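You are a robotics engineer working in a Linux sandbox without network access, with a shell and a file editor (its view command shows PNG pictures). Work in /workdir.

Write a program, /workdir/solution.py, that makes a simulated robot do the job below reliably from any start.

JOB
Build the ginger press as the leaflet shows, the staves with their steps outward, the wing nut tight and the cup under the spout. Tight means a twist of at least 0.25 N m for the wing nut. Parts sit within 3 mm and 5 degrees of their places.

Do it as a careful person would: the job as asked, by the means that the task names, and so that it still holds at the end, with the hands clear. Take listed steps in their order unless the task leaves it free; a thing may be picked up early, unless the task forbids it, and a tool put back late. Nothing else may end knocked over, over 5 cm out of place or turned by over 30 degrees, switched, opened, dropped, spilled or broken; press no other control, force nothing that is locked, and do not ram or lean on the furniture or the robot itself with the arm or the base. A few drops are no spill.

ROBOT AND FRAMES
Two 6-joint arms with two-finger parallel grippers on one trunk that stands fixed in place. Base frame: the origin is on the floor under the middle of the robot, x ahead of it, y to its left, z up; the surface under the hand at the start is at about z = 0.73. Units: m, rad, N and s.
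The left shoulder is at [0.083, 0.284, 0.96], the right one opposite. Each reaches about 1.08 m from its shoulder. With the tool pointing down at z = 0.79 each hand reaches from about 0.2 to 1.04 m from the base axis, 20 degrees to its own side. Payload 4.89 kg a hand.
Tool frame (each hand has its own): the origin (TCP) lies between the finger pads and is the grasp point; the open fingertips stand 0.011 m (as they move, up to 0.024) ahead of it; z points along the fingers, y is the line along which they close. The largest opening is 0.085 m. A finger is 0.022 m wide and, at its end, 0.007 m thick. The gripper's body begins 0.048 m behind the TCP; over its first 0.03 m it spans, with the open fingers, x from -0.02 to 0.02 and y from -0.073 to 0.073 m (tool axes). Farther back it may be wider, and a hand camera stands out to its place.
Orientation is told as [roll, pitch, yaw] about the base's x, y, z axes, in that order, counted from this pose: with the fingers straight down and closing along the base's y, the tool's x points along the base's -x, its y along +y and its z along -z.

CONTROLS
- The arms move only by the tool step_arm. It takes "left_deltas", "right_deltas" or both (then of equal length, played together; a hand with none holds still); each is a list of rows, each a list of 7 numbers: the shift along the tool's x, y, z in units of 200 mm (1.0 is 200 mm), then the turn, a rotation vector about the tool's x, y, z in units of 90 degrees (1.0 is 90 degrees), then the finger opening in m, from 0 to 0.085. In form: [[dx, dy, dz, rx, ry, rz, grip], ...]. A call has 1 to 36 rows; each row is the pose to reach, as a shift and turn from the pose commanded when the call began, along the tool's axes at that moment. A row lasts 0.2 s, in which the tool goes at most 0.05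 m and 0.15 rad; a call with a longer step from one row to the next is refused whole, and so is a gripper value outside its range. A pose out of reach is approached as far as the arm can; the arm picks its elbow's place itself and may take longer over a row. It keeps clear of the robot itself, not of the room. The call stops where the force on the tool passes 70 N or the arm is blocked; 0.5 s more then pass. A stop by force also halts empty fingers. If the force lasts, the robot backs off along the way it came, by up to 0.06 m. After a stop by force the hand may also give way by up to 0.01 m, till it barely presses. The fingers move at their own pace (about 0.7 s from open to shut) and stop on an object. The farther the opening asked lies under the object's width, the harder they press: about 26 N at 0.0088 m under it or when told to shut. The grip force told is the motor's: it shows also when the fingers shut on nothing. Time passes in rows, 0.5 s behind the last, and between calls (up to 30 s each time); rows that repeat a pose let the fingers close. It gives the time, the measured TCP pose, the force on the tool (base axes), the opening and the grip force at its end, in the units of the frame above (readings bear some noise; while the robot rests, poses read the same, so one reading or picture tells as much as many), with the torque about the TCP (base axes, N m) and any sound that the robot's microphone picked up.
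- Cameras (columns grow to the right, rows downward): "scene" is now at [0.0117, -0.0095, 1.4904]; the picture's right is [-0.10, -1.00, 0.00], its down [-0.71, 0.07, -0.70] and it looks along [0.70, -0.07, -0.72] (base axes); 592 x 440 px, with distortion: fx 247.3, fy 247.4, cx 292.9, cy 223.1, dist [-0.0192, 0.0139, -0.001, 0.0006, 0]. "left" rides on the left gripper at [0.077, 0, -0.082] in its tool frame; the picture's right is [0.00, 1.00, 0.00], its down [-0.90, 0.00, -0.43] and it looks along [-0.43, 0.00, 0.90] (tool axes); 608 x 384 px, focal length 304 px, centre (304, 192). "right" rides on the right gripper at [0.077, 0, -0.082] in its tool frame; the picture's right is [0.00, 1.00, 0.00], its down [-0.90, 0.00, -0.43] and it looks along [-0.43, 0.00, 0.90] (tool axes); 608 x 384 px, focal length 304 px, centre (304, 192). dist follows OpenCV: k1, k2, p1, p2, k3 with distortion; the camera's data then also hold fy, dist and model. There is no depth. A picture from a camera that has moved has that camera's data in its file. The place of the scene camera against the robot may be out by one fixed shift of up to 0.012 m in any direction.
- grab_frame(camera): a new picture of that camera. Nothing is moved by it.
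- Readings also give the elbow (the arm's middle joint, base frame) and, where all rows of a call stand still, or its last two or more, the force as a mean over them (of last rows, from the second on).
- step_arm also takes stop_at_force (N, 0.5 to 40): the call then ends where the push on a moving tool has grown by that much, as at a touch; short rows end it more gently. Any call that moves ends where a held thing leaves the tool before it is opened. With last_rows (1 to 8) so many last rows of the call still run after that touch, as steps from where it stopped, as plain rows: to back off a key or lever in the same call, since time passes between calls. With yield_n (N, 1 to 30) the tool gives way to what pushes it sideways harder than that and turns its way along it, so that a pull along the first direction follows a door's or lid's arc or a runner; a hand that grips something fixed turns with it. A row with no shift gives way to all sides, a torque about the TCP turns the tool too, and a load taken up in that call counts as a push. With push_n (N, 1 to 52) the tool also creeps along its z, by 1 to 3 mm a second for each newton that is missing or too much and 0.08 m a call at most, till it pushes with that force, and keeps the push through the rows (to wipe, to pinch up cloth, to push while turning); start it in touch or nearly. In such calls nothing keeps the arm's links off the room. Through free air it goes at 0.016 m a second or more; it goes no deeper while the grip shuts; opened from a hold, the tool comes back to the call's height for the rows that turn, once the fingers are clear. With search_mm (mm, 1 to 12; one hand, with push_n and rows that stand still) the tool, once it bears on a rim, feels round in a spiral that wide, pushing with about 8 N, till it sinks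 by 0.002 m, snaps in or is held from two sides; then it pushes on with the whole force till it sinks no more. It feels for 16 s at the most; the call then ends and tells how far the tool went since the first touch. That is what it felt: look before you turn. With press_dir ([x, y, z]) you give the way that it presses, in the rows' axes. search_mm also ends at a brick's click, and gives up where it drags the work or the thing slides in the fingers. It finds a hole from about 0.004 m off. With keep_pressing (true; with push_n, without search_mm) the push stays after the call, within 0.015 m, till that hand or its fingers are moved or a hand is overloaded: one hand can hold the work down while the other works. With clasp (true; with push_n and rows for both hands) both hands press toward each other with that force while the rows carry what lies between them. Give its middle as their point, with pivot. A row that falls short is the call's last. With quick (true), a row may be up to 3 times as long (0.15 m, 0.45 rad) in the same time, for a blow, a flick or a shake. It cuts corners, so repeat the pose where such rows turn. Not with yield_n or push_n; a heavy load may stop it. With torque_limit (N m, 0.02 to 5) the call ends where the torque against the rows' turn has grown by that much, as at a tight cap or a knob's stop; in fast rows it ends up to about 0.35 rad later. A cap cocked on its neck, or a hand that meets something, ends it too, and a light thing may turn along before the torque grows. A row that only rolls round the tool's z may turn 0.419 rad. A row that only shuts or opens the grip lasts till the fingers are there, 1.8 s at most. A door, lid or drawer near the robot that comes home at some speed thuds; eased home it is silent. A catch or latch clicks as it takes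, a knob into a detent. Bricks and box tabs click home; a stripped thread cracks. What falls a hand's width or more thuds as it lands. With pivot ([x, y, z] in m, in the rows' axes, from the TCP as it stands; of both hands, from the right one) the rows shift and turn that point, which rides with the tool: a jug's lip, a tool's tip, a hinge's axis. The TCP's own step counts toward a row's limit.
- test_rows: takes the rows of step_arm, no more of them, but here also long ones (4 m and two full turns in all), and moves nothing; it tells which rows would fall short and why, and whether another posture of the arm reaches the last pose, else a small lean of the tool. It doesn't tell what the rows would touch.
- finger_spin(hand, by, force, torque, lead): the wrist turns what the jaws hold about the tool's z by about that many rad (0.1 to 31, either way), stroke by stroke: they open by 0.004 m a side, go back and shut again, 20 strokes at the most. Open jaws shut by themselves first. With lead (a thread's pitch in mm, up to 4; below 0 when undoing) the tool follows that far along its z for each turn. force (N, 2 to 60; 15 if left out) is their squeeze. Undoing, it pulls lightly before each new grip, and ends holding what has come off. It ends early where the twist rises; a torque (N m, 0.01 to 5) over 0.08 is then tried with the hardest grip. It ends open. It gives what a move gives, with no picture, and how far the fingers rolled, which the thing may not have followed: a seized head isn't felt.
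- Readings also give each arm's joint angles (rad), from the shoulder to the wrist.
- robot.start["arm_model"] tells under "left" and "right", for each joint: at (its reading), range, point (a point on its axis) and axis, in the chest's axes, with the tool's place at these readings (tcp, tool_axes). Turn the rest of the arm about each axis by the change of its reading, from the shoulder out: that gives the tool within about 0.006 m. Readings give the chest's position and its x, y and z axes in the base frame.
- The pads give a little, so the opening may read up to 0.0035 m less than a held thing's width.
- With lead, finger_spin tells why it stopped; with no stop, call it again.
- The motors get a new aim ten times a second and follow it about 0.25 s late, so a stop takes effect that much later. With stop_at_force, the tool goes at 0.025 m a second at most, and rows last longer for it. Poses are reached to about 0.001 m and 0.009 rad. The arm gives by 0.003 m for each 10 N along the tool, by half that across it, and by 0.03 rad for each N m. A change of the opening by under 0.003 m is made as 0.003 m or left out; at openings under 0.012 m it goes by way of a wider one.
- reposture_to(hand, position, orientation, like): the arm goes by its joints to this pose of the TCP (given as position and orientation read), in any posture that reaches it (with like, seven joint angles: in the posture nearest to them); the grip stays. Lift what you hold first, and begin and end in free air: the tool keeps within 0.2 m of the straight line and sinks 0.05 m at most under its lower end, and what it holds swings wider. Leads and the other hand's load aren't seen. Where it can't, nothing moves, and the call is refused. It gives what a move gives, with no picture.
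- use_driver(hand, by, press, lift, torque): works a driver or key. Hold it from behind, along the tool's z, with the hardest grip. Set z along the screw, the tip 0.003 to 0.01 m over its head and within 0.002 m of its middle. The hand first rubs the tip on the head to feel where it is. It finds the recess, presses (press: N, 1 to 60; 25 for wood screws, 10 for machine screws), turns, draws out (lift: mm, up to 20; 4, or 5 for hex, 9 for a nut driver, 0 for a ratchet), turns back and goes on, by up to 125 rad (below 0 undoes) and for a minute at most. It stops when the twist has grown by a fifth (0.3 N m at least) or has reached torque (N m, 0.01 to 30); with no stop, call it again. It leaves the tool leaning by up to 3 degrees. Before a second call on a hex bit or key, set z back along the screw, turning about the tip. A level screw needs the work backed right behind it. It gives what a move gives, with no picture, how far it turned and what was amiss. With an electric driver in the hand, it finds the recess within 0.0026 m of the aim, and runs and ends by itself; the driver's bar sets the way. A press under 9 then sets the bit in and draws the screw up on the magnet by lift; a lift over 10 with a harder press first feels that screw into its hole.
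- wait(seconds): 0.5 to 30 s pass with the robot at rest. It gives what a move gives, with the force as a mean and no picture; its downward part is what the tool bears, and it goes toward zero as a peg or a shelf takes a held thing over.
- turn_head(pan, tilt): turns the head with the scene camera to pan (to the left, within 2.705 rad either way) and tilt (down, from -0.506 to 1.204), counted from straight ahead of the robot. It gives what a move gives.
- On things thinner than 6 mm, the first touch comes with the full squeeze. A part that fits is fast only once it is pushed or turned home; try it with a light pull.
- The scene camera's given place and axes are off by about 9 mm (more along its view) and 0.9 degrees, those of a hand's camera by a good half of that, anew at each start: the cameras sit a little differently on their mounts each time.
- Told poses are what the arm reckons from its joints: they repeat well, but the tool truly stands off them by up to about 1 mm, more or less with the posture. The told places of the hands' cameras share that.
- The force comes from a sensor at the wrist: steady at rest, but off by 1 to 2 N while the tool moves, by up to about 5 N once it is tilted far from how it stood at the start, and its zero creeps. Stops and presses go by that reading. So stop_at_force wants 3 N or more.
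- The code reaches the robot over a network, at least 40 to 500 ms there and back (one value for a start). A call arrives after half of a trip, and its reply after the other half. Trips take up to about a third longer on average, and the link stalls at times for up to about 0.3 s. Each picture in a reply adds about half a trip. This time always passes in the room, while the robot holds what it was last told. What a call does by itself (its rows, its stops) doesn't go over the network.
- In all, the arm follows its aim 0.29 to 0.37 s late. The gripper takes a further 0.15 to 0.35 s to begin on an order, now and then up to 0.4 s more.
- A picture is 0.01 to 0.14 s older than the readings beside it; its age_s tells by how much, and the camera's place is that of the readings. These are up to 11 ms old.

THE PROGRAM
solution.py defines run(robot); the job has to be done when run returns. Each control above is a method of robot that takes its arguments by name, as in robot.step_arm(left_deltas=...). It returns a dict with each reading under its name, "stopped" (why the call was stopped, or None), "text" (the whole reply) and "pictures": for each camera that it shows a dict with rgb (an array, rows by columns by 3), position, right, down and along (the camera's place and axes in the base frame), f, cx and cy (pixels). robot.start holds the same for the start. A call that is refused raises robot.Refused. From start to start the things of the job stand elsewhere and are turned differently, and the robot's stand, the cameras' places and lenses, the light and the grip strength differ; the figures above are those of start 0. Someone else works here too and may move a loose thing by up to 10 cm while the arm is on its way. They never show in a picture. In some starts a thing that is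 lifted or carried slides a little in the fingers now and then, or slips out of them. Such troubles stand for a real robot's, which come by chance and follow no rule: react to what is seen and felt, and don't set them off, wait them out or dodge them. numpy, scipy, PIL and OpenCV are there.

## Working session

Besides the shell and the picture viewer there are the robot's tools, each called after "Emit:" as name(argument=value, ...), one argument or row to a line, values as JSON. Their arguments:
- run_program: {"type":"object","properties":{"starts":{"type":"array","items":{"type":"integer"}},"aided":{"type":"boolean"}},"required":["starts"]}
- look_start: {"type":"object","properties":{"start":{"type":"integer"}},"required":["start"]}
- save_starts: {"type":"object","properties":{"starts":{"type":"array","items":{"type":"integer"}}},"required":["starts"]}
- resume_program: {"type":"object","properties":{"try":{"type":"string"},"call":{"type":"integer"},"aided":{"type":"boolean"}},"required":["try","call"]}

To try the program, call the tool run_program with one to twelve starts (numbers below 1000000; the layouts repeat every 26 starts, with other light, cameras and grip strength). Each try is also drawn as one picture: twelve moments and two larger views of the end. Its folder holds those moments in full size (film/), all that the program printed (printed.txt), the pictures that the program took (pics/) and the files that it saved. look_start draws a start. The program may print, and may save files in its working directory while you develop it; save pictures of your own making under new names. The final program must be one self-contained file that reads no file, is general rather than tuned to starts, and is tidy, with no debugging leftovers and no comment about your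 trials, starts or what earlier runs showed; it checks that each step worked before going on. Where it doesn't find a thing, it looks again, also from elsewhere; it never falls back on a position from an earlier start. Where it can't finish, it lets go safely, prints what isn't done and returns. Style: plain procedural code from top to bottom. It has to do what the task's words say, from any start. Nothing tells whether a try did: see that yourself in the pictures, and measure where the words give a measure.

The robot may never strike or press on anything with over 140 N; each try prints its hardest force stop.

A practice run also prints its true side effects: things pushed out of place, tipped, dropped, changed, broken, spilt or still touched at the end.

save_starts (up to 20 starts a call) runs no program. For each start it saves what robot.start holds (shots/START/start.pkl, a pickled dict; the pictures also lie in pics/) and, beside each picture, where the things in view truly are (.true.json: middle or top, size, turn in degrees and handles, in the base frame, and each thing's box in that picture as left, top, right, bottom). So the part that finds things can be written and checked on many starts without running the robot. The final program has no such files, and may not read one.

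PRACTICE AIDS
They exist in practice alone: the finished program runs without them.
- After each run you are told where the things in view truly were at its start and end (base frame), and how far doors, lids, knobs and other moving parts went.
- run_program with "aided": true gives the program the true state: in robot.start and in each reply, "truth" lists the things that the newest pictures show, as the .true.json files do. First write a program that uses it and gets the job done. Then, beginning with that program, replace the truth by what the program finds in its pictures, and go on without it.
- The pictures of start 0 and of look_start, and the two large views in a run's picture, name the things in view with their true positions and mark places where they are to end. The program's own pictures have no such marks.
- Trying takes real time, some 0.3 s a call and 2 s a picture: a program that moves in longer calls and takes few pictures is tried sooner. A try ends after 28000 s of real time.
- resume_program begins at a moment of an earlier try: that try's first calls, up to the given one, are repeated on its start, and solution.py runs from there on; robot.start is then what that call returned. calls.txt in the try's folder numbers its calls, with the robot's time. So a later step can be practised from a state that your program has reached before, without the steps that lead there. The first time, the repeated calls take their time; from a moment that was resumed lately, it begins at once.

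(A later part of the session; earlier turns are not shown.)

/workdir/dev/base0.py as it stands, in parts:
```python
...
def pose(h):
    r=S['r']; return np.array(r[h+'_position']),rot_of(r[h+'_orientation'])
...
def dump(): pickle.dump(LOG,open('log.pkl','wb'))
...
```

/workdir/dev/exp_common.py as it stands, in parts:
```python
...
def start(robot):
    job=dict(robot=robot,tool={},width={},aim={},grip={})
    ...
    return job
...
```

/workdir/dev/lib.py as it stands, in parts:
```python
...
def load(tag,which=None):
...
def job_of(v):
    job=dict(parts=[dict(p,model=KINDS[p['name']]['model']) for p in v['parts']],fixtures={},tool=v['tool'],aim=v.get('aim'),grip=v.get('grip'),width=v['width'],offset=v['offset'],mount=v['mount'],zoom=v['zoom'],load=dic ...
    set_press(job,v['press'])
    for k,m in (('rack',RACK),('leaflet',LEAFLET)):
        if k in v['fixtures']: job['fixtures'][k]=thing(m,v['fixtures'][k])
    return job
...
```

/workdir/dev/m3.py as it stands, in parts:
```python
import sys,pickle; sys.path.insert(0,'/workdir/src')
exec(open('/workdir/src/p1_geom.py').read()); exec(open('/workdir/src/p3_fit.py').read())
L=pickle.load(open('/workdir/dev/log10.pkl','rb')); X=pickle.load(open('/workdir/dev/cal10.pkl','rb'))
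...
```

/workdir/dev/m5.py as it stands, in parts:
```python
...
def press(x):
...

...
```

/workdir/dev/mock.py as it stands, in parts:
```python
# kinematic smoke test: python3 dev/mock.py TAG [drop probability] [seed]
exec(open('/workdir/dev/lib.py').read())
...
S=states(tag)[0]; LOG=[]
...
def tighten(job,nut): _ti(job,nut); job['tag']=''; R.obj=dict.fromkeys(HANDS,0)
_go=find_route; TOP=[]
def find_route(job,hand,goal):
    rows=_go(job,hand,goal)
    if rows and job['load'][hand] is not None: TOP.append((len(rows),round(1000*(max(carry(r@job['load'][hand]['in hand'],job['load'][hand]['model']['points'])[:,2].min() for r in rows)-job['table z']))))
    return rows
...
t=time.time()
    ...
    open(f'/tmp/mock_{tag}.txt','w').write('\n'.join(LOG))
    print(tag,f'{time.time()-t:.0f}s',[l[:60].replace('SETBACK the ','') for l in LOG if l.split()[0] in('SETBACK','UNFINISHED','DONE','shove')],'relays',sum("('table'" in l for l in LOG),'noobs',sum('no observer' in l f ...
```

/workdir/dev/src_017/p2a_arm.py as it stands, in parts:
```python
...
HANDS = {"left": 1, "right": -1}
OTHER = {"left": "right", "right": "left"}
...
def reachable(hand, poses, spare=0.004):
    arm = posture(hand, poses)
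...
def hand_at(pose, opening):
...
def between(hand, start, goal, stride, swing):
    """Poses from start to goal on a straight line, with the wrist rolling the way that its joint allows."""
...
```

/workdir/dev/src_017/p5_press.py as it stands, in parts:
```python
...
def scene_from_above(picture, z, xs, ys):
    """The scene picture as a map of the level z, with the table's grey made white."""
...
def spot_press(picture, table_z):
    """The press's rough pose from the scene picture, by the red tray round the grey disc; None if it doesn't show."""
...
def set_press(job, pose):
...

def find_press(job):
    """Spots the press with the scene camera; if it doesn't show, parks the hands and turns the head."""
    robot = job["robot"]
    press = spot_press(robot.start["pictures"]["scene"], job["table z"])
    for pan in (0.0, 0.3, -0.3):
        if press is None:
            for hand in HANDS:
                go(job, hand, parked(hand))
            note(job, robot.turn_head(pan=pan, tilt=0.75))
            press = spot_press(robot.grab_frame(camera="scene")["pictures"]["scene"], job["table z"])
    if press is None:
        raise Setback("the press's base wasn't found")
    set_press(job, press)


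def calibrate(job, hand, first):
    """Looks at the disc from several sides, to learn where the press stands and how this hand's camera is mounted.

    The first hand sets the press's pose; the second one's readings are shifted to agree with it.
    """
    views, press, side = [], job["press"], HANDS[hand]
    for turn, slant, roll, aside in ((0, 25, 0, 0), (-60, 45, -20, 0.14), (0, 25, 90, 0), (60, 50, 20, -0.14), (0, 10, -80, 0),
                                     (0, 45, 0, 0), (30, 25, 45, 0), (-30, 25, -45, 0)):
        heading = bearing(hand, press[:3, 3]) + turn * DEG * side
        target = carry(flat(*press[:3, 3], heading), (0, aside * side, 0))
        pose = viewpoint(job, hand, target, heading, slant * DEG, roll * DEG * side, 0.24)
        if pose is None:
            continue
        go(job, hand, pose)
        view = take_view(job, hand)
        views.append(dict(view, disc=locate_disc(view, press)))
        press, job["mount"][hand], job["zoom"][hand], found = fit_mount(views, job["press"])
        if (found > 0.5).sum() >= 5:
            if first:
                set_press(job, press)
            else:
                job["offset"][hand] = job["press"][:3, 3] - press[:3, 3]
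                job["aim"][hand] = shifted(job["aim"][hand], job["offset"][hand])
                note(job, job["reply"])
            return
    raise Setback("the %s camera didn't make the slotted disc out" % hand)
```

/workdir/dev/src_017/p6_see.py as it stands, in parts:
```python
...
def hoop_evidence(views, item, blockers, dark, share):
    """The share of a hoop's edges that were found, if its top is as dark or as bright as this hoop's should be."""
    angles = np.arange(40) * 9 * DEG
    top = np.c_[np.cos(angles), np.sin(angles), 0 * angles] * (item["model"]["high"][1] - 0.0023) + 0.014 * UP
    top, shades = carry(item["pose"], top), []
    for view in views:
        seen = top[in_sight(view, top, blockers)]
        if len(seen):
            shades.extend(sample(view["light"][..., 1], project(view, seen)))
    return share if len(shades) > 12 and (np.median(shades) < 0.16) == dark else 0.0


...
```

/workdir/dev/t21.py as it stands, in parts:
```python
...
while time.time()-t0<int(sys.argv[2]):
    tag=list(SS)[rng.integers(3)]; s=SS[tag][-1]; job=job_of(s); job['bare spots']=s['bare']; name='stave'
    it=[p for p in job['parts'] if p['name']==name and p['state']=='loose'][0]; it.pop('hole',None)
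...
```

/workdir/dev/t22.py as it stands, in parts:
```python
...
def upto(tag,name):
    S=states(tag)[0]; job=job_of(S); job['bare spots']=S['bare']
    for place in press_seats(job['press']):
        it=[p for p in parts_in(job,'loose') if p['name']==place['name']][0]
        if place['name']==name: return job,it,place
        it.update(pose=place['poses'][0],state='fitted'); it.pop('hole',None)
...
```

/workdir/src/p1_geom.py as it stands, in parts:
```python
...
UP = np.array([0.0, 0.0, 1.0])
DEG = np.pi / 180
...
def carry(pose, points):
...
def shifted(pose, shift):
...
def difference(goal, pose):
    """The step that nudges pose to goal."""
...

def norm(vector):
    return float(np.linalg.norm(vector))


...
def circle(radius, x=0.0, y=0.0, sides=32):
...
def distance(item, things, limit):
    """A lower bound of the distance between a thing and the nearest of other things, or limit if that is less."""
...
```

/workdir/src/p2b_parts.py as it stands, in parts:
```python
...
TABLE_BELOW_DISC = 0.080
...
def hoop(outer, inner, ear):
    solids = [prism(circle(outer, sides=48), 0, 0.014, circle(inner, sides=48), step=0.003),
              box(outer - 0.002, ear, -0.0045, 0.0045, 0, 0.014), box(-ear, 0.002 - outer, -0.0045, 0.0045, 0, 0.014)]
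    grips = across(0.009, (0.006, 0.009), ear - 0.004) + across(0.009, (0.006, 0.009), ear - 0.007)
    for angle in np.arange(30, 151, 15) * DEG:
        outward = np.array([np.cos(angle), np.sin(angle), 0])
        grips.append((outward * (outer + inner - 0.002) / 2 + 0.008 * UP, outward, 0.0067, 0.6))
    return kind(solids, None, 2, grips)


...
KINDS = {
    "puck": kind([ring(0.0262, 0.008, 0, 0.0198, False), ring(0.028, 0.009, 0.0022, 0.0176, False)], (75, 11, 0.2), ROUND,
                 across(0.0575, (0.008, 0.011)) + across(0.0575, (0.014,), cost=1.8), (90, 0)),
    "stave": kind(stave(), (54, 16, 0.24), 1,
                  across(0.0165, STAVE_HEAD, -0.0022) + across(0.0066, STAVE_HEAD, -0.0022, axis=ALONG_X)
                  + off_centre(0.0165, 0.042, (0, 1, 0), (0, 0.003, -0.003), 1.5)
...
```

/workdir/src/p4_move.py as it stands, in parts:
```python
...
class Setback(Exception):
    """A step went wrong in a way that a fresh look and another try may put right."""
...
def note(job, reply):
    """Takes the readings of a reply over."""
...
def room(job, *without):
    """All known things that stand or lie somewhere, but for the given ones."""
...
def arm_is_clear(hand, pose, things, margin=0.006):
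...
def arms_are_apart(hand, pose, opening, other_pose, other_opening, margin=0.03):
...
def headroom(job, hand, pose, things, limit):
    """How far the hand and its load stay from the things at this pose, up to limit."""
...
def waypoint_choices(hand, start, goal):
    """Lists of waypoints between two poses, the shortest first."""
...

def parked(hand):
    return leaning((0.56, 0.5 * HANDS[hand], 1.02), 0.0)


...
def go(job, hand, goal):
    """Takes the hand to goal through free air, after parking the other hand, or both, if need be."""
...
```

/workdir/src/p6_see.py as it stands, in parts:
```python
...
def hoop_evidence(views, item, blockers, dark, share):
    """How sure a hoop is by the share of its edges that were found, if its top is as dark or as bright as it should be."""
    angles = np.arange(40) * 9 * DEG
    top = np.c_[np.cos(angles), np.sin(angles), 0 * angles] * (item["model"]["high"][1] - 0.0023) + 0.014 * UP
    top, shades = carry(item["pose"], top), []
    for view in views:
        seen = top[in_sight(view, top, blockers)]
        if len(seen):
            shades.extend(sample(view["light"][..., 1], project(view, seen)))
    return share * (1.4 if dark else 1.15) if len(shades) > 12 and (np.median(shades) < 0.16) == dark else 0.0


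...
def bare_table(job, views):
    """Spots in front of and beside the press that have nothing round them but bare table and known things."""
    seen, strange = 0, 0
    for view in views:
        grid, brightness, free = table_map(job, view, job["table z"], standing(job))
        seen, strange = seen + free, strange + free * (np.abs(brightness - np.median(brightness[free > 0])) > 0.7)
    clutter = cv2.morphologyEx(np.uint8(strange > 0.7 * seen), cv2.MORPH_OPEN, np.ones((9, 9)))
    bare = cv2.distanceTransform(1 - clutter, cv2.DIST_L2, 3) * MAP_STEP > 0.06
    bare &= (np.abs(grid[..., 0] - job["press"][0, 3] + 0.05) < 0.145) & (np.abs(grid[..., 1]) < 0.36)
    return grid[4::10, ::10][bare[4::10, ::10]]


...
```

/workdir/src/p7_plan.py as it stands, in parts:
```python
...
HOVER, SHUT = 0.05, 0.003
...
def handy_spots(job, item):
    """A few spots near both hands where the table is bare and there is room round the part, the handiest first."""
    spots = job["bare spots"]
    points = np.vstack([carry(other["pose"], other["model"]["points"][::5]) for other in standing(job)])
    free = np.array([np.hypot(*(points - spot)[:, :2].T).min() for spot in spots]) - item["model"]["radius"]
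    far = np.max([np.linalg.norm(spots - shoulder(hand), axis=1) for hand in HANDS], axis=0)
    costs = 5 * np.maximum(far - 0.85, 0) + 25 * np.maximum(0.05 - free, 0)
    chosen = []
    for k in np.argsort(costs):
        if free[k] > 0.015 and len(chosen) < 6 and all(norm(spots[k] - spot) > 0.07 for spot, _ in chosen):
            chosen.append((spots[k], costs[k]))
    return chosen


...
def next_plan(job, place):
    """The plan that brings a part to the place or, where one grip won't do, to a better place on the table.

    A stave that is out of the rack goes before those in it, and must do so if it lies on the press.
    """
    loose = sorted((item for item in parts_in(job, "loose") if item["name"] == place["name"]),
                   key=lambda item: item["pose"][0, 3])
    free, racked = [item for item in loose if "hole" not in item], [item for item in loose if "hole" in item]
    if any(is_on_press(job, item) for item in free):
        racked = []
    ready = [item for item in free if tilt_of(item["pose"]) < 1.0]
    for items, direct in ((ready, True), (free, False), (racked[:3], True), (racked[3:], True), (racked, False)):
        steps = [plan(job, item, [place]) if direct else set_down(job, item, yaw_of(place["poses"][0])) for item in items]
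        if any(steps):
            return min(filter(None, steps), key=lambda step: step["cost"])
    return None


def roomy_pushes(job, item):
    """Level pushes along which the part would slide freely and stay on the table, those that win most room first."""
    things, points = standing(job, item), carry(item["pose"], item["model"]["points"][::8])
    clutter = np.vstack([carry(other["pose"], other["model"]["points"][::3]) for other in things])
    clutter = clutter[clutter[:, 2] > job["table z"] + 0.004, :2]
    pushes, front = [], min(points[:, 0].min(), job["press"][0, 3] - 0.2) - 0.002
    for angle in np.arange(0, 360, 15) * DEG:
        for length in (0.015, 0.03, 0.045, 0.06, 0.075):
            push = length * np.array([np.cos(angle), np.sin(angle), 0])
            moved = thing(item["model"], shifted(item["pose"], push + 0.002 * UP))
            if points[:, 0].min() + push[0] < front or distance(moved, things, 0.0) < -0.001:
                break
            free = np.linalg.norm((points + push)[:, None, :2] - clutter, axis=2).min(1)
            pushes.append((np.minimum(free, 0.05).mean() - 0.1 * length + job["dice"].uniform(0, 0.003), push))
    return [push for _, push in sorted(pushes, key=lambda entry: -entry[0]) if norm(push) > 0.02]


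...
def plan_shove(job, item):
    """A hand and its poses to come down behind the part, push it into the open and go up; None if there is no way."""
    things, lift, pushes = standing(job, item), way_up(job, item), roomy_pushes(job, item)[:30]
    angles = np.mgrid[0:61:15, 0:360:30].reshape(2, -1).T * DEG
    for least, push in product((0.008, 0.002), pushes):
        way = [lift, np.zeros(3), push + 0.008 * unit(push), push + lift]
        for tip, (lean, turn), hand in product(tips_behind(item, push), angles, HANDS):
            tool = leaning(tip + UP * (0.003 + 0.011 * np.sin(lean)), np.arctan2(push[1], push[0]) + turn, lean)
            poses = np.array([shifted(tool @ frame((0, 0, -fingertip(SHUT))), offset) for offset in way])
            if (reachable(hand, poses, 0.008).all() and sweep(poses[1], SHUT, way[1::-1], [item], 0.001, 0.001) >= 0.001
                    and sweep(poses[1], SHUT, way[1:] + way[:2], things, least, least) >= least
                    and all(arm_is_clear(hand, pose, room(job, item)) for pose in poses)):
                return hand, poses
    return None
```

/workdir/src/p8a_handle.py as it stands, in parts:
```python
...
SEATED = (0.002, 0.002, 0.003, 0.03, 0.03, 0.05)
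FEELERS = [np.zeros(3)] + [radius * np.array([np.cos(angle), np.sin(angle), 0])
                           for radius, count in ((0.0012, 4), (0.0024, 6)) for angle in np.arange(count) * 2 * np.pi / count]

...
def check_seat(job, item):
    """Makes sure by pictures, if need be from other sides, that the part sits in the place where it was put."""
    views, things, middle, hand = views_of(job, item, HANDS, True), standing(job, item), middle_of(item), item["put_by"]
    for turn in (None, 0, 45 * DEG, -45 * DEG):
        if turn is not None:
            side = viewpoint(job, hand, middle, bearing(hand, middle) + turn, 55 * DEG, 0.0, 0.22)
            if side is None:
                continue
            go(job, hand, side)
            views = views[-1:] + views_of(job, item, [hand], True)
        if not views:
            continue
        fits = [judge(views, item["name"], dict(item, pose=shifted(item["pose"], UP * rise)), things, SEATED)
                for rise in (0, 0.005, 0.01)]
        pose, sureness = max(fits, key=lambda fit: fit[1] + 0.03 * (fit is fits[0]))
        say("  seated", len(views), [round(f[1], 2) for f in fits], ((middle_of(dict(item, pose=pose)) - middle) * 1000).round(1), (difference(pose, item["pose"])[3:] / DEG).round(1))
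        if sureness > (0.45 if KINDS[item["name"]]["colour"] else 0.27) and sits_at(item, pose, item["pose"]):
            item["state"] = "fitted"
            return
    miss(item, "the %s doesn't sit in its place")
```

View /workdir/view/a.png

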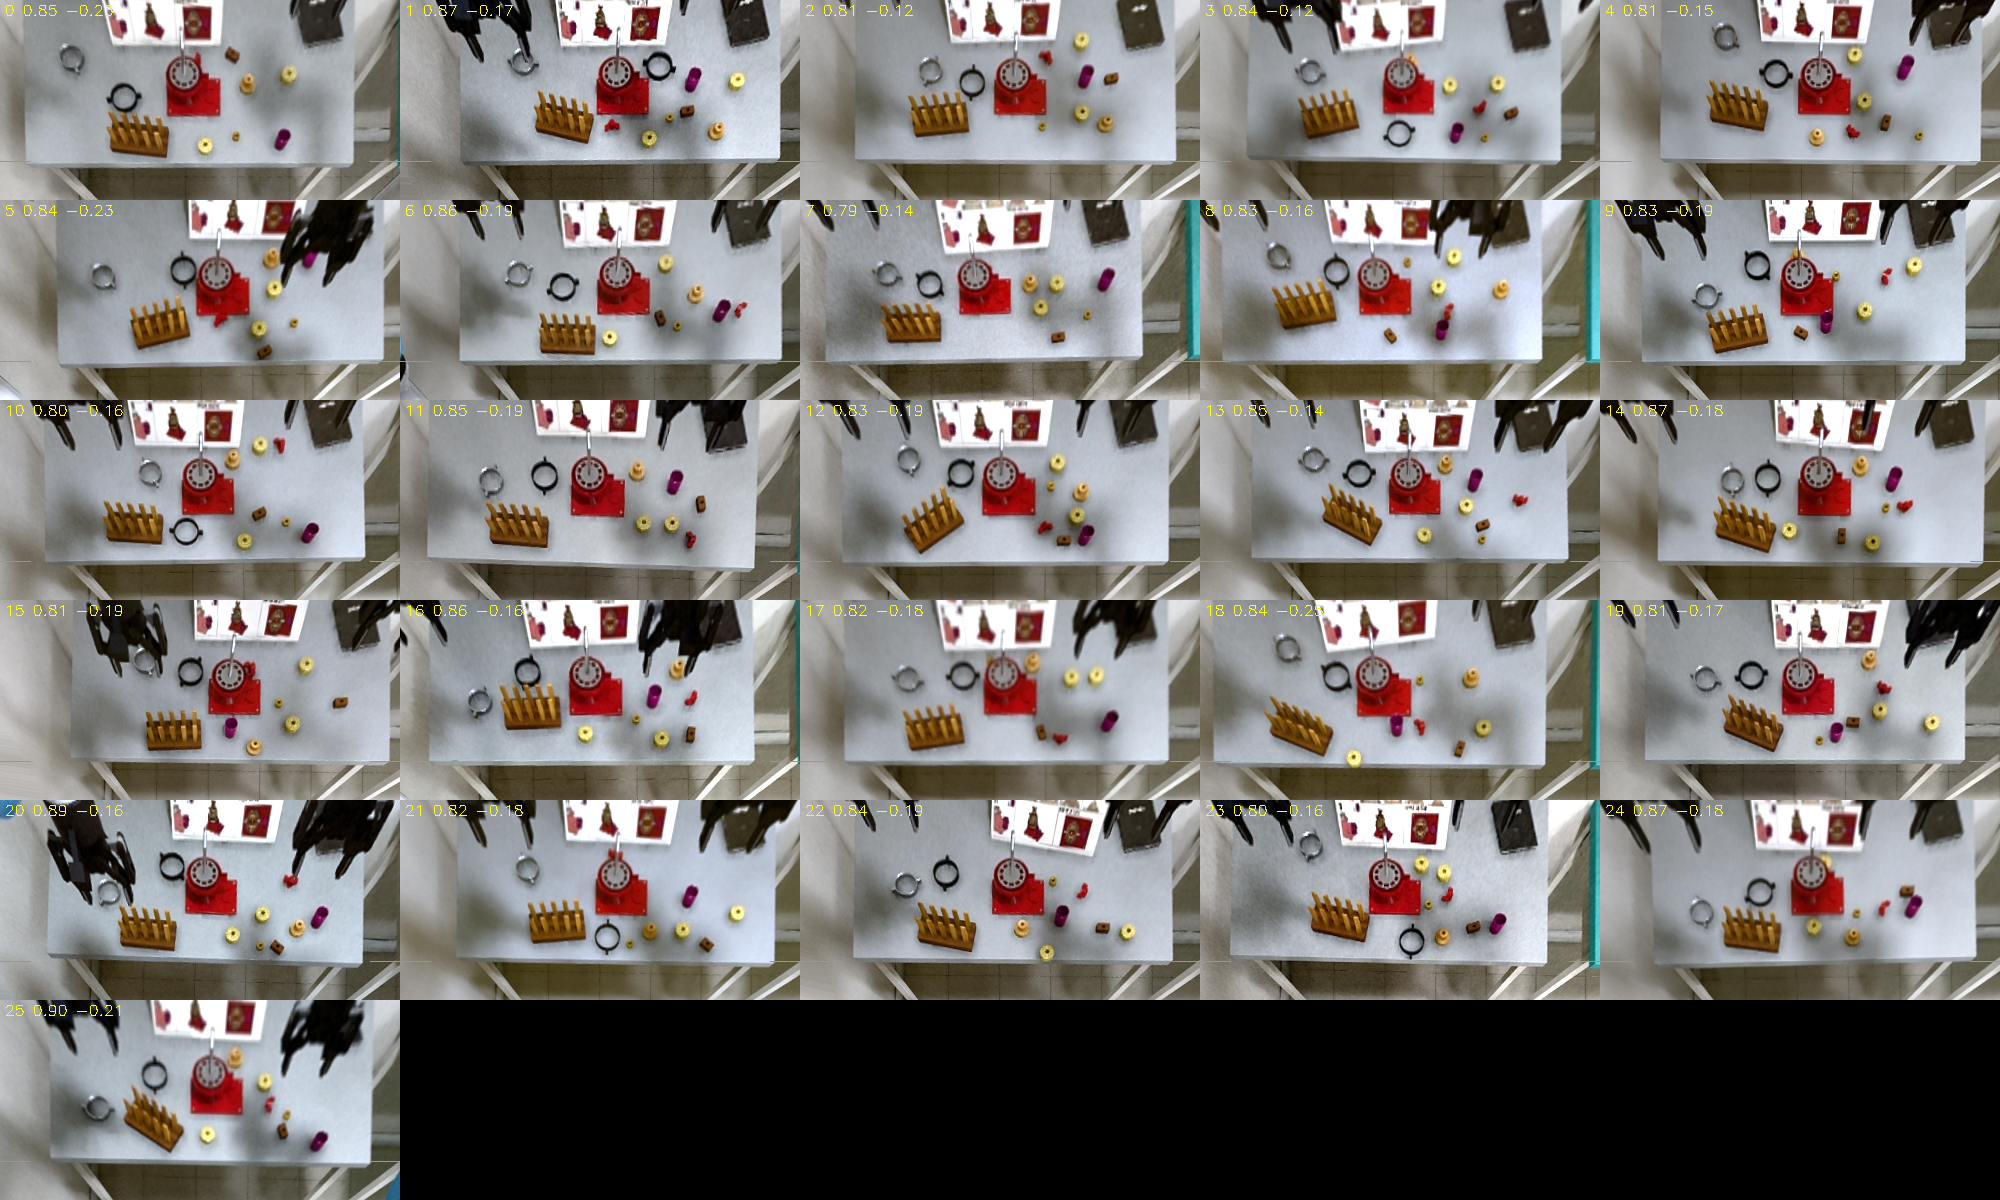

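```bash
cd /workdir && cat dev/t20.py; cat > /tmp/q.py <<'E'
exec(open('/workdir/dev/lib.py').read())
def room_in_front(picture, press, z):
    ahead = np.arange(0.12, 0.45, 0.004)
    shades = np.median(scene_from_above(picture, z, press[0, 3] - ahead, np.arange(-0.3, 0.3, 0.01)).mean(2), axis=1)
    return ahead[np.argmax(shades[:-4] - shades[4:])]
o=[]
for s in range(26):
    st=pickle.load(open(f'shots/{s}/start.pkl','rb')); pic_=st['pictures']['scene']
    P=spot_press(pic_,.73); o.append(round(room_in_front(pic_,P,.73),3))
print(o)
E
python3 /tmp/q.py
```

```text
exec(open('/workdir/dev/lib.py').read())
for tag in sys.argv[1:]:
    seen=set()
    with open(rdir(tag)+'/views.pkl','rb') as f:
        while True:
            try: v=pickle.load(f)
            except EOFError: break
            for k,p in enumerate(v['parts']):
                if p['state']=='lost' and p['pose'] is not None and 'in hand' in p:
                    key=(k,tuple(p['pose'][:3,3].round(3)))
                    if key not in seen:
                        seen.add(key); print(tag,'v',v['n'],p['name'],'at',key[1],'press',v['press'][:2,3].round(3),'rack',v['fixtures']['rack'][:2,3].round(3))
[np.float64(0.264), np.float64(0.252), np.float64(0.248), np.float64(0.228), np.float64(0.248), np.float64(0.26), np.float64(0.256), np.float64(0.244), np.float64(0.236), np.float64(0.26), np.float64(0.252), np.float64(0.26), np.float64(0.26), np.float64(0.244), np.float64(0.26), np.float64(0.244), np.float64(0.256), np.float64(0.256), np.float64(0.268), np.float64(0.252), np.float64(0.244), np.float64(0.248), np.float64(0.248), np.float64(0.244), np.float64(0.26), np.float64(0.236)]
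```

```bash
cd /workdir && cat dev/t19.py dev/t21.py dev/t22.py && python3 - <<'E'
def sub(p,old,new,cnt=1):
    s=open(p).read(); assert s.count(old)>=1,(p,old); open(p,'w').write(s.replace(old,new) if cnt==0 else s.replace(old,new,cnt))
# routes
s=open('src/p4_move.py').read()
old=s[s.index('def find_route'):s.index('def parked')]
new='''def inland(job, x):
    """How far this x lies behind the table's front edge."""
    return x - job["press"][0, 3] + job["room in front"]


def underside(pose, item):
    """The height of the held part's lowest point when the tool is at this pose."""
    return carry(pose @ item["in hand"], item["model"]["points"][::4])[:, 2].min()


def low_waypoints(start, goal, item):
    """Lists of waypoints on which the held part stays low, comes up beside the goal and reaches it from there."""
    for lift, aside, radius, angle, bend in product((0, 0.04), (0, 0.06), (0.09, 0.13), range(0, 360, 30), (0, 70, -70)):
        first = shifted(start, UP * lift)
        rise = underside(first, item) - underside(goal, item)
        beside = shifted(goal, radius * level(angle * DEG) + UP * min(rise, lift))
        above = shifted(goal, (radius - 0.06) * level((angle + bend) * DEG) + UP * np.clip(rise, 0, lift))
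        yield [first, shifted(first, (aside, 0, 0)), beside, above]


def drop_risk(job, stops, item):
    """What it would cost to lose the part on the way through these poses: most from high up near the table's edge."""
    spots = np.array([(inland(job, pose[0, 3]), pose[1, 3], underside(pose, item) - job["table z"]) for pose in stops])
    behind_edge, _, height = np.linspace(spots[:-1], spots[1:], 7).T
    chance = np.exp(-np.maximum(behind_edge, 0) / (0.03 + 0.35 * np.abs(height))) + 0.5 * height
    return chance.mean(1) @ np.linalg.norm(np.diff(spots, axis=0), axis=1)


def find_route(job, hand, goal):
    """The rows of a free way to goal, with as wide a berth as can be had; None if there is none."""
    start, other, things, load = job["aim"][hand], OTHER[hand], room(job), job["load"][hand]
    ends = [(pose[:3, 3], headroom(job, hand, pose, things, 0.03)) for pose in (start, goal)]
    routes = [[start, *waypoints, goal] for waypoints in waypoint_choices(hand, start, goal)]
    if load is not None:
        routes += [[start, *waypoints, goal] for waypoints in low_waypoints(start, goal, load)]
        routes.sort(key=lambda stops: drop_risk(job, stops, load))

    def apart(pose, berth):
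        return arms_are_apart(hand, pose, job["width"][hand], job["tool"][other], job["width"][other], berth + 0.008)

    def free(pose, berth):
        need = min([berth] + [min(0.7 * spare, spare - 0.001) + 6 * berth * norm(pose[:3, 3] - at) for at, spare in ends])
        return (headroom(job, hand, pose, things, need) >= need and arm_is_clear(hand, pose, things, 0.0)
                and apart(pose, berth))

    for berth in (0.02, 0.007):
        known = {}
        for stops in routes if apart(goal, berth) else ():
            legs = {first.tobytes() + last.tobytes(): (first, last)
                    for first, last in zip(stops, stops[1:]) if norm(difference(first, last)) > 1e-6}
            for key, leg in legs.items():
                if key not in known and all(known.get(each, True) for each in legs):
                    poses = between(hand, *leg, 0.012, 0.06)
                    known[key] = (reachable(hand, np.array(poses), 0.001).all()
                                  and all(free(pose, berth) for pose in poses[::-5] + poses))
            if all(known.get(key) for key in legs):
                return [pose for leg in legs.values() for pose in between(hand, *leg, 0.035, 0.13) + [leg[1]]]
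    return None


'''
open('src/p4_move.py','w').write(s.replace(old,new))
sub('src/p1_geom.py','''def norm(vector):''','''def level(angle):
    return np.array([np.cos(angle), np.sin(angle), 0.0])


def norm(vector):''')
sub('src/p2b_parts.py','outward = np.array([np.cos(angle), np.sin(angle), 0])','outward = level(angle)')
sub('src/p7_plan.py','push = length * np.array([np.cos(angle), np.sin(angle), 0])','push = length * level(angle)')
sub('src/p8a_handle.py','''FEELERS = [np.zeros(3)] + [radius * np.array([np.cos(angle), np.sin(angle), 0])
                           for radius, count in ((0.0012, 4), (0.0024, 6)) for angle in np.arange(count) * 2 * np.pi / count]''','''FEELERS = [radius * level(2 * np.pi * k / count) for radius, count in ((0, 1), (0.0012, 4), (0.0024, 6)) for k in range(count)]''')
# edge
s=open('src/p5_press.py').read()
old=s[s.index('def find_press'):s.index('def calibrate')]
new='''def room_in_front(picture, press):
    """How far the table's front edge lies from the press, by the step in brightness between the top and the floor."""
    ahead = np.arange(0.15, 0.45, 0.004)
    top = scene_from_above(picture, press[2, 3] - TABLE_BELOW_DISC, press[0, 3] - ahead, np.arange(-0.3, 0.3, 0.01))
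    shades = np.median(top.mean(2), axis=1)
    return ahead[np.argmax(shades[:-4] - shades[4:])]


def find_press(job):
    """Spots the press with the scene camera; if it doesn't show, parks the hands and turns the head."""
    robot, picture = job["robot"], job["robot"].start["pictures"]["scene"]
    press = spot_press(picture, job["table z"])
    for pan in (0.0, 0.3, -0.3):
        if press is None:
            for hand in HANDS:
                go(job, hand, parked(hand))
            note(job, robot.turn_head(pan=pan, tilt=0.75))
            picture = robot.grab_frame(camera="scene")["pictures"]["scene"]
            press = spot_press(picture, job["table z"])
    if press is None:
        raise Setback("the press's base wasn't found")
    set_press(job, press)
    job["room in front"] = room_in_front(picture, press)


'''
open('src/p5_press.py','w').write(s.replace(old,new))
sub('src/p6_see.py','''    bare &= (np.abs(grid[..., 0] - job["press"][0, 3] + 0.05) < 0.145) & (np.abs(grid[..., 1]) < 0.36)''','''    bare &= (inland(job, grid[..., 0]) > 0.065) & (grid[..., 0] < job["press"][0, 3] + 0.095) & (np.abs(grid[..., 1]) < 0.36)''')
sub('src/p7_plan.py','''    costs = 5 * np.maximum(far - 0.85, 0) + 25 * np.maximum(0.05 - free, 0)''','''    costs = (5 * np.maximum(far - 0.85, 0) + 25 * np.maximum(0.05 - free, 0)
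             + 14 * np.maximum(0.14 - inland(job, spots[:, 0]), 0))''')
sub('src/p7_plan.py','''    pushes, front = [], min(points[:, 0].min(), job["press"][0, 3] - 0.2) - 0.002''','''    pushes, from_edge = [], inland(job, points[:, 0].min())''')
sub('src/p7_plan.py','''if points[:, 0].min() + push[0] < front or''','''if from_edge + push[0] < min(from_edge - 0.002, 0.06) or''')
sub('src/p7_plan.py','''                    and all(arm_is_clear(hand, pose, room(job, item)) for pose in poses)):''','''                    and distance(hand_at(poses[1], SHUT), [job["fixtures"]["table"]], 0.002) >= 0.002
                    and all(arm_is_clear(hand, pose, room(job, item)) for pose in poses)):''')
sub('src/p7_plan.py','''key=lambda item: item["pose"][0, 3])''','''key=lambda item: norm(item["pose"][:2, 3] - job["press"][:2, 3]))''')
sub('dev/lib.py',"    set_press(job,v['press'])","    set_press(job,v['press']); job['room in front']=.25")
sub('dev/mock.py',"job['bare spots']=S['bare']","job['bare spots']=S['bare']; job['room in front']=.25")
sub('dev/mkresume.py',"job['bare spots']=s['bare']","job['bare spots']=s['bare']; job['room in front']=.25")
# hoop shade only while it is looked for
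sub('src/p6_see.py','''    """How sure a hoop is by the share of its edges that were found, if its top is as dark or as bright as it should be."""
''','''    """How sure a hoop is, by the share of its edges found; on the table its top must also be as dark or bright as it should."""
    share *= 1.4 if dark else 1.15
    if item.get("state") in ("held", "placed"):
        return share
''')
sub('src/p6_see.py','return share * (1.4 if dark else 1.15) if len','return share if len')
sub('src/p8a_handle.py','sureness > (0.45 if KINDS[item["name"]]["colour"] else 0.27) and','sureness > 0.43 and')
E
python3 - <<'E'
s=open('/workdir/dev/mock.py').read()
s=s.replace("""TOP.append((len(rows),round(1000*(max(carry(r@job['load'][hand]['in hand'],job['load'][hand]['model']['points'])[:,2].min() for r in rows)-job['table z']))))""","""TOP.append((len(rows),'%s%d'%(job['load'][hand]['name'][0],1000*drop_risk(job,[job['aim'][hand]]+rows,job['load'][hand])),time.time()-t0)); PATHS.append([job['aim'][hand][:3,3]]+[(*r[:2,3],underside(r,job['load'][hand])) for r in rows])""").replace("    rows=_go(job,hand,goal)\n","    t0=time.time(); rows=_go(job,hand,goal)\n").replace("TOP=[]","TOP=[]; PATHS=[]").replace("'heights',[t[1] for t in TOP] if not PD else '')","'risk',' '.join(t[1] for t in TOP) if not PD else '','sum',sum(int(t[1][1:]) for t in TOP),'slowest route',round(max(t[2] for t in TOP),1)); pickle.dump((PATHS,S['press']),open(f'/tmp/paths_{tag}.pkl','wb'))")
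s=s.replace("_go=find_route;","if os.environ.get('OLD'): low_waypoints=lambda *a: []\n_go=find_route;")
open('/workdir/dev/mock.py','w').write(s)
E
export OMP_NUM_THREADS=1; (python3 dev/mock.py 018_start7 & OLD=1 python3 dev/mock.py 018_start0; wait; python3 dev/mock.py 018_start0 & python3 dev/mock.py 018_start20; wait)
```

```text
exec(open('/workdir/dev/lib.py').read())
tag=sys.argv[1]; names=sys.argv[2].split(','); N=int(sys.argv[3]); rng=np.random.default_rng(int(sys.argv[4]) if len(sys.argv)>4 else 1)
S=states(tag)
for name in names:
    ss=[s for s in S if s['place']==name]
    for ri,rest in enumerate(KINDS[name]['rests']):
        out=[]
        for k in range(N):
            s=ss[rng.integers(len(ss))]; job=job_of(s); job['bare spots']=s['bare']
            it=[p for p in job['parts'] if p['name']==name and p['state']=='loose'][0]; it.pop('hole',None)
            for p in job['parts']:
                if p is not it and p['name']==name and p['state']=='loose': p['name']='other'
            place=press_seats(job['press'])[len(parts_in(job,'fitted'))]
            while True:
                xy=np.array([rng.uniform(.62,job['press'][0,3]+.1),job['press'][1,3]+rng.uniform(-.3,.3)])
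                it['pose']=flat(*xy,job['table z'],rng.uniform(0,6.28))@rest
                d=distance(it,standing(job,it),.1)
                if d>.002: break
            t=time.time(); seq=''
            for n in range(6):
                st=next_plan(job,place)
                if st is None: seq+='X'; break
                if st['place']['on_press']: seq+='P'; break
                it['pose']=st['goal']; seq+='u' if tilt_of(st['goal'])<.1 else 's' if tilt_of(st['goal'])<2.5 else 'd'
            out.append(f'{seq}'+(f'({xy.round(2).tolist()},d={d*1000:.0f})' if 'P' not in seq else '')+f' {time.time()-t:.0f}s')
        print(tag,name,ri,' | '.join(out),flush=True)
exec(open('/workdir/dev/lib.py').read())
rng=np.random.default_rng(int(sys.argv[1])); t0=time.time()
SS={t:[s for s in states(t) if s['place']=='stave'] for t in ('017_start3','017_start14','017_start20')}
while time.time()-t0<int(sys.argv[2]):
    tag=list(SS)[rng.integers(3)]; s=SS[tag][-1]; job=job_of(s); job['bare spots']=s['bare']; name='stave'
    it=[p for p in job['parts'] if p['name']==name and p['state']=='loose'][0]; it.pop('hole',None)
    place=press_seats(job['press'])[len(parts_in(job,'fitted'))]; ri=rng.choice([1,3,3,4,4]); rest=KINDS[name]['rests'][ri]
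    while True:
        a=rng.uniform(0,1); xy=a*job['press'][:2,3]+(1-a)*job['fixtures']['rack']['pose'][:2,3]+rng.normal(0,.04,2)
        it['pose']=flat(*xy,job['table z'],rng.uniform(0,6.28))@rest
        d=distance(it,standing(job,it),.1)
        if 0<d<.012: break
    t=time.time(); seq=''; loc=(carry(inverse(job['press']),middle_of(it))[:2]*1000).round().tolist(),round(yaw_of(it['pose'])/DEG),round(distance(it,[job['fixtures']['press']],.2)*1000),round(distance(it,[job['fixtures']['rack']],.2)*1000)
    for n in range(6):
        st=next_plan(job,place)
        if st is None:
            f=plan_shove(job,it)
            if f is None: seq+='X'; break
            d=(f[1][2]-f[1][1])[:3,3]; seq+=f'>({d[0]*1000:.0f},{d[1]*1000:.0f})'; it['pose']=shifted(it['pose'],d-.008*unit(d)); continue
        if st['place']['on_press']: seq+='P'; break
        it['pose']=st['goal']; seq+='u' if tilt_of(st['goal'])<.1 else 's' if tilt_of(st['goal'])<2.5 else 'd'
    if 'X' in seq or '>' in seq or 'P' not in seq: print(seq,tag[-2:],ri,*loc,f'{time.time()-t:.0f}s',flush=True)
exec(open('/workdir/dev/lib.py').read())
src=open('/workdir/dev/dbg.py').read(); exec(src[src.index('def describe'):src.index('def _state')])
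def upto(tag,name):
    S=states(tag)[0]; job=job_of(S); job['bare spots']=S['bare']
    for place in press_seats(job['press']):
        it=[p for p in parts_in(job,'loose') if p['name']==place['name']][0]
        if place['name']==name: return job,it,place
        it.update(pose=place['poses'][0],state='fitted'); it.pop('hole',None)
if __name__=='__main__':
  for tag,name in (('018_start1','narrow hoop'),('018_start4','narrow hoop'),('018_start0','wing nut'),('018_start7','wing nut')):
    job,it,place=upto(tag,name); print(tag,name,middle_of(it).round(3),'yaw',round(yaw_of(it['pose'])/DEG),it['pose'][:3,2].round(2),'press',job['press'][:2,3].round(3),'leaflet',job['fixtures']['leaflet']['pose'][:2,3].round(3),job['fixtures']['leaflet']['model'] is LEAFLET,[(k,round(distance(it,[f],.3)*1000)) for k,f in job['fixtures'].items()])
    grasps,widths,costs=holds(name); starts=variants(name,it['pose']); tools=starts[:,None]@grasps
    for h in HANDS:
        A=awkwardness(job,h,tools,widths,UP*HOVER); idx=np.argwhere(np.isfinite(A)); ok=[(r,c) for r,c in idx if np.isfinite(check_take(job,h,it,tools[r,c],widths[c])[0])]
        print('  ',h,len(idx),len(ok),sorted({(round(widths[c]*1000),round(np.arccos(min(1,-tools[r,c][2,2]))/DEG)) for r,c in ok}))
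018_start7 145s ["  shove ('right', [0.912, 0.014, 0.761], [0.037, 0.037])", 'SETBACK there was no room to take the wing nut', 'DONE 572.8'] relays 2 noobs 0 risk p53 p51 s23 s28 s72 s26 s20 s56 s22 s43 s36 s52 w67 n64 p50 b97 w79 w59 c9 c16 c14 sum 937 slowest route 1.7
018_start0 296s ["  shove ('right', [0.952, -0.042, 0.762], [0.019, 0.033])", 'SETBACK there was no room to take the wing nut', "  shove ('right', [0.93, -0.033, 0.758], [0.027, 0.027])", 'SETBACK there was no room to take the wing nut', "  shove ('left', [0.926, 0.087, 0.758], [0.033, -0.019])", 'SETBACK there was no room to take the wing nut', "  shove ('right', [1.01, -0.068, 0.76], [-0.019, 0.033])", 'SETBACK there was no room to take the wing nut', "  shove ('right', [0.926, -0.026, 0.758], [0.037, 0.01])", 'SETBACK there was no room to take the wing nut', "  shove ('right', [0.928, -0.041, 0.76], [0.027, 0.027])", 'SETBACK there was no room to take the wing nut', "  shove ('right', [0.979, -0.016, 0.758], [-0.01, 0.037])", 'SETBACK there was no room to take the wing nut', "  shove ('left', [0.924, 0.125, 0.76], [0.027, -0.027])", 'SETBACK there was no room to take the wing nut', "  shove ('left', [1.008, 0.081, 0.76], [-0.01, -0.037])", 'SETBACK there was no room to take the wing nut', 'DONE 983.0'] relays 5 noobs 0 risk p79 p58 s169 s59 s108 s44 s81 s54 s31 s41 s75 s79 w58 n54 p43 b38 w66 w25 w13 w11 w56 c18 c11 c11 sum 1282 slowest route 0.8
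018_start20 83s ['DONE 677.6'] relays 6 noobs 0 risk p54 p73 s29 s28 s61 s37 s36 s60 s28 s40 s41 s58 w165 w111 n75 p84 b116 w101 w18 w18 w16 w79 c25 c15 c6 sum 1374 slowest route 1.8
018_start0 127s ["  shove ('right', [0.952, -0.042, 0.762], [0.019, 0.033])", 'SETBACK there was no room to take the wing nut', 'DONE 617.2'] relays 2 noobs 0 risk p79 p58 s28 s26 s72 s28 s40 s53 s23 s41 s41 s54 w58 n54 p43 b38 w66 w32 c20 c9 c12 sum 875 slowest route 2.1
```

```bash
cd /workdir && cat > dev/t25.py <<'E'
import pickle,sys,numpy as np,cv2
ims=[]
for tag in sys.argv[1:]:
    P,press=pickle.load(open(f'/tmp/paths_{tag}.pkl','rb')); im=np.full((500,1000,3),255,np.uint8)
    f=lambda p:(int(500-(p[1]-press[1,3])*900),int(250-(p[0]-press[0,3])*900))
    cv2.circle(im,f(press[:3,3]),int(.066*900),(0,0,0)); cv2.line(im,(0,475),(1000,475),(0,0,0))
    for path in P:
        for a,b in zip(path[1:],path[2:]):
            c=cv2.applyColorMap(np.uint8([[np.clip((b[2]-.73)/.25*255,0,255)]]),cv2.COLORMAP_JET)[0,0].tolist(); cv2.line(im,f(a),f(b),c,2)
    for k in range(6): cv2.putText(im,str(k*5),(10,20+20*k),0,.5,cv2.applyColorMap(np.uint8([[k*51]]),cv2.COLORMAP_JET)[0,0].tolist(),2)
    ims.append(im)
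cv2.imwrite('/workdir/view/a.png',np.vstack(ims))
E
python3 dev/t25.py 018_start0 018_start20 018_start7
```

```text
(no output)
```

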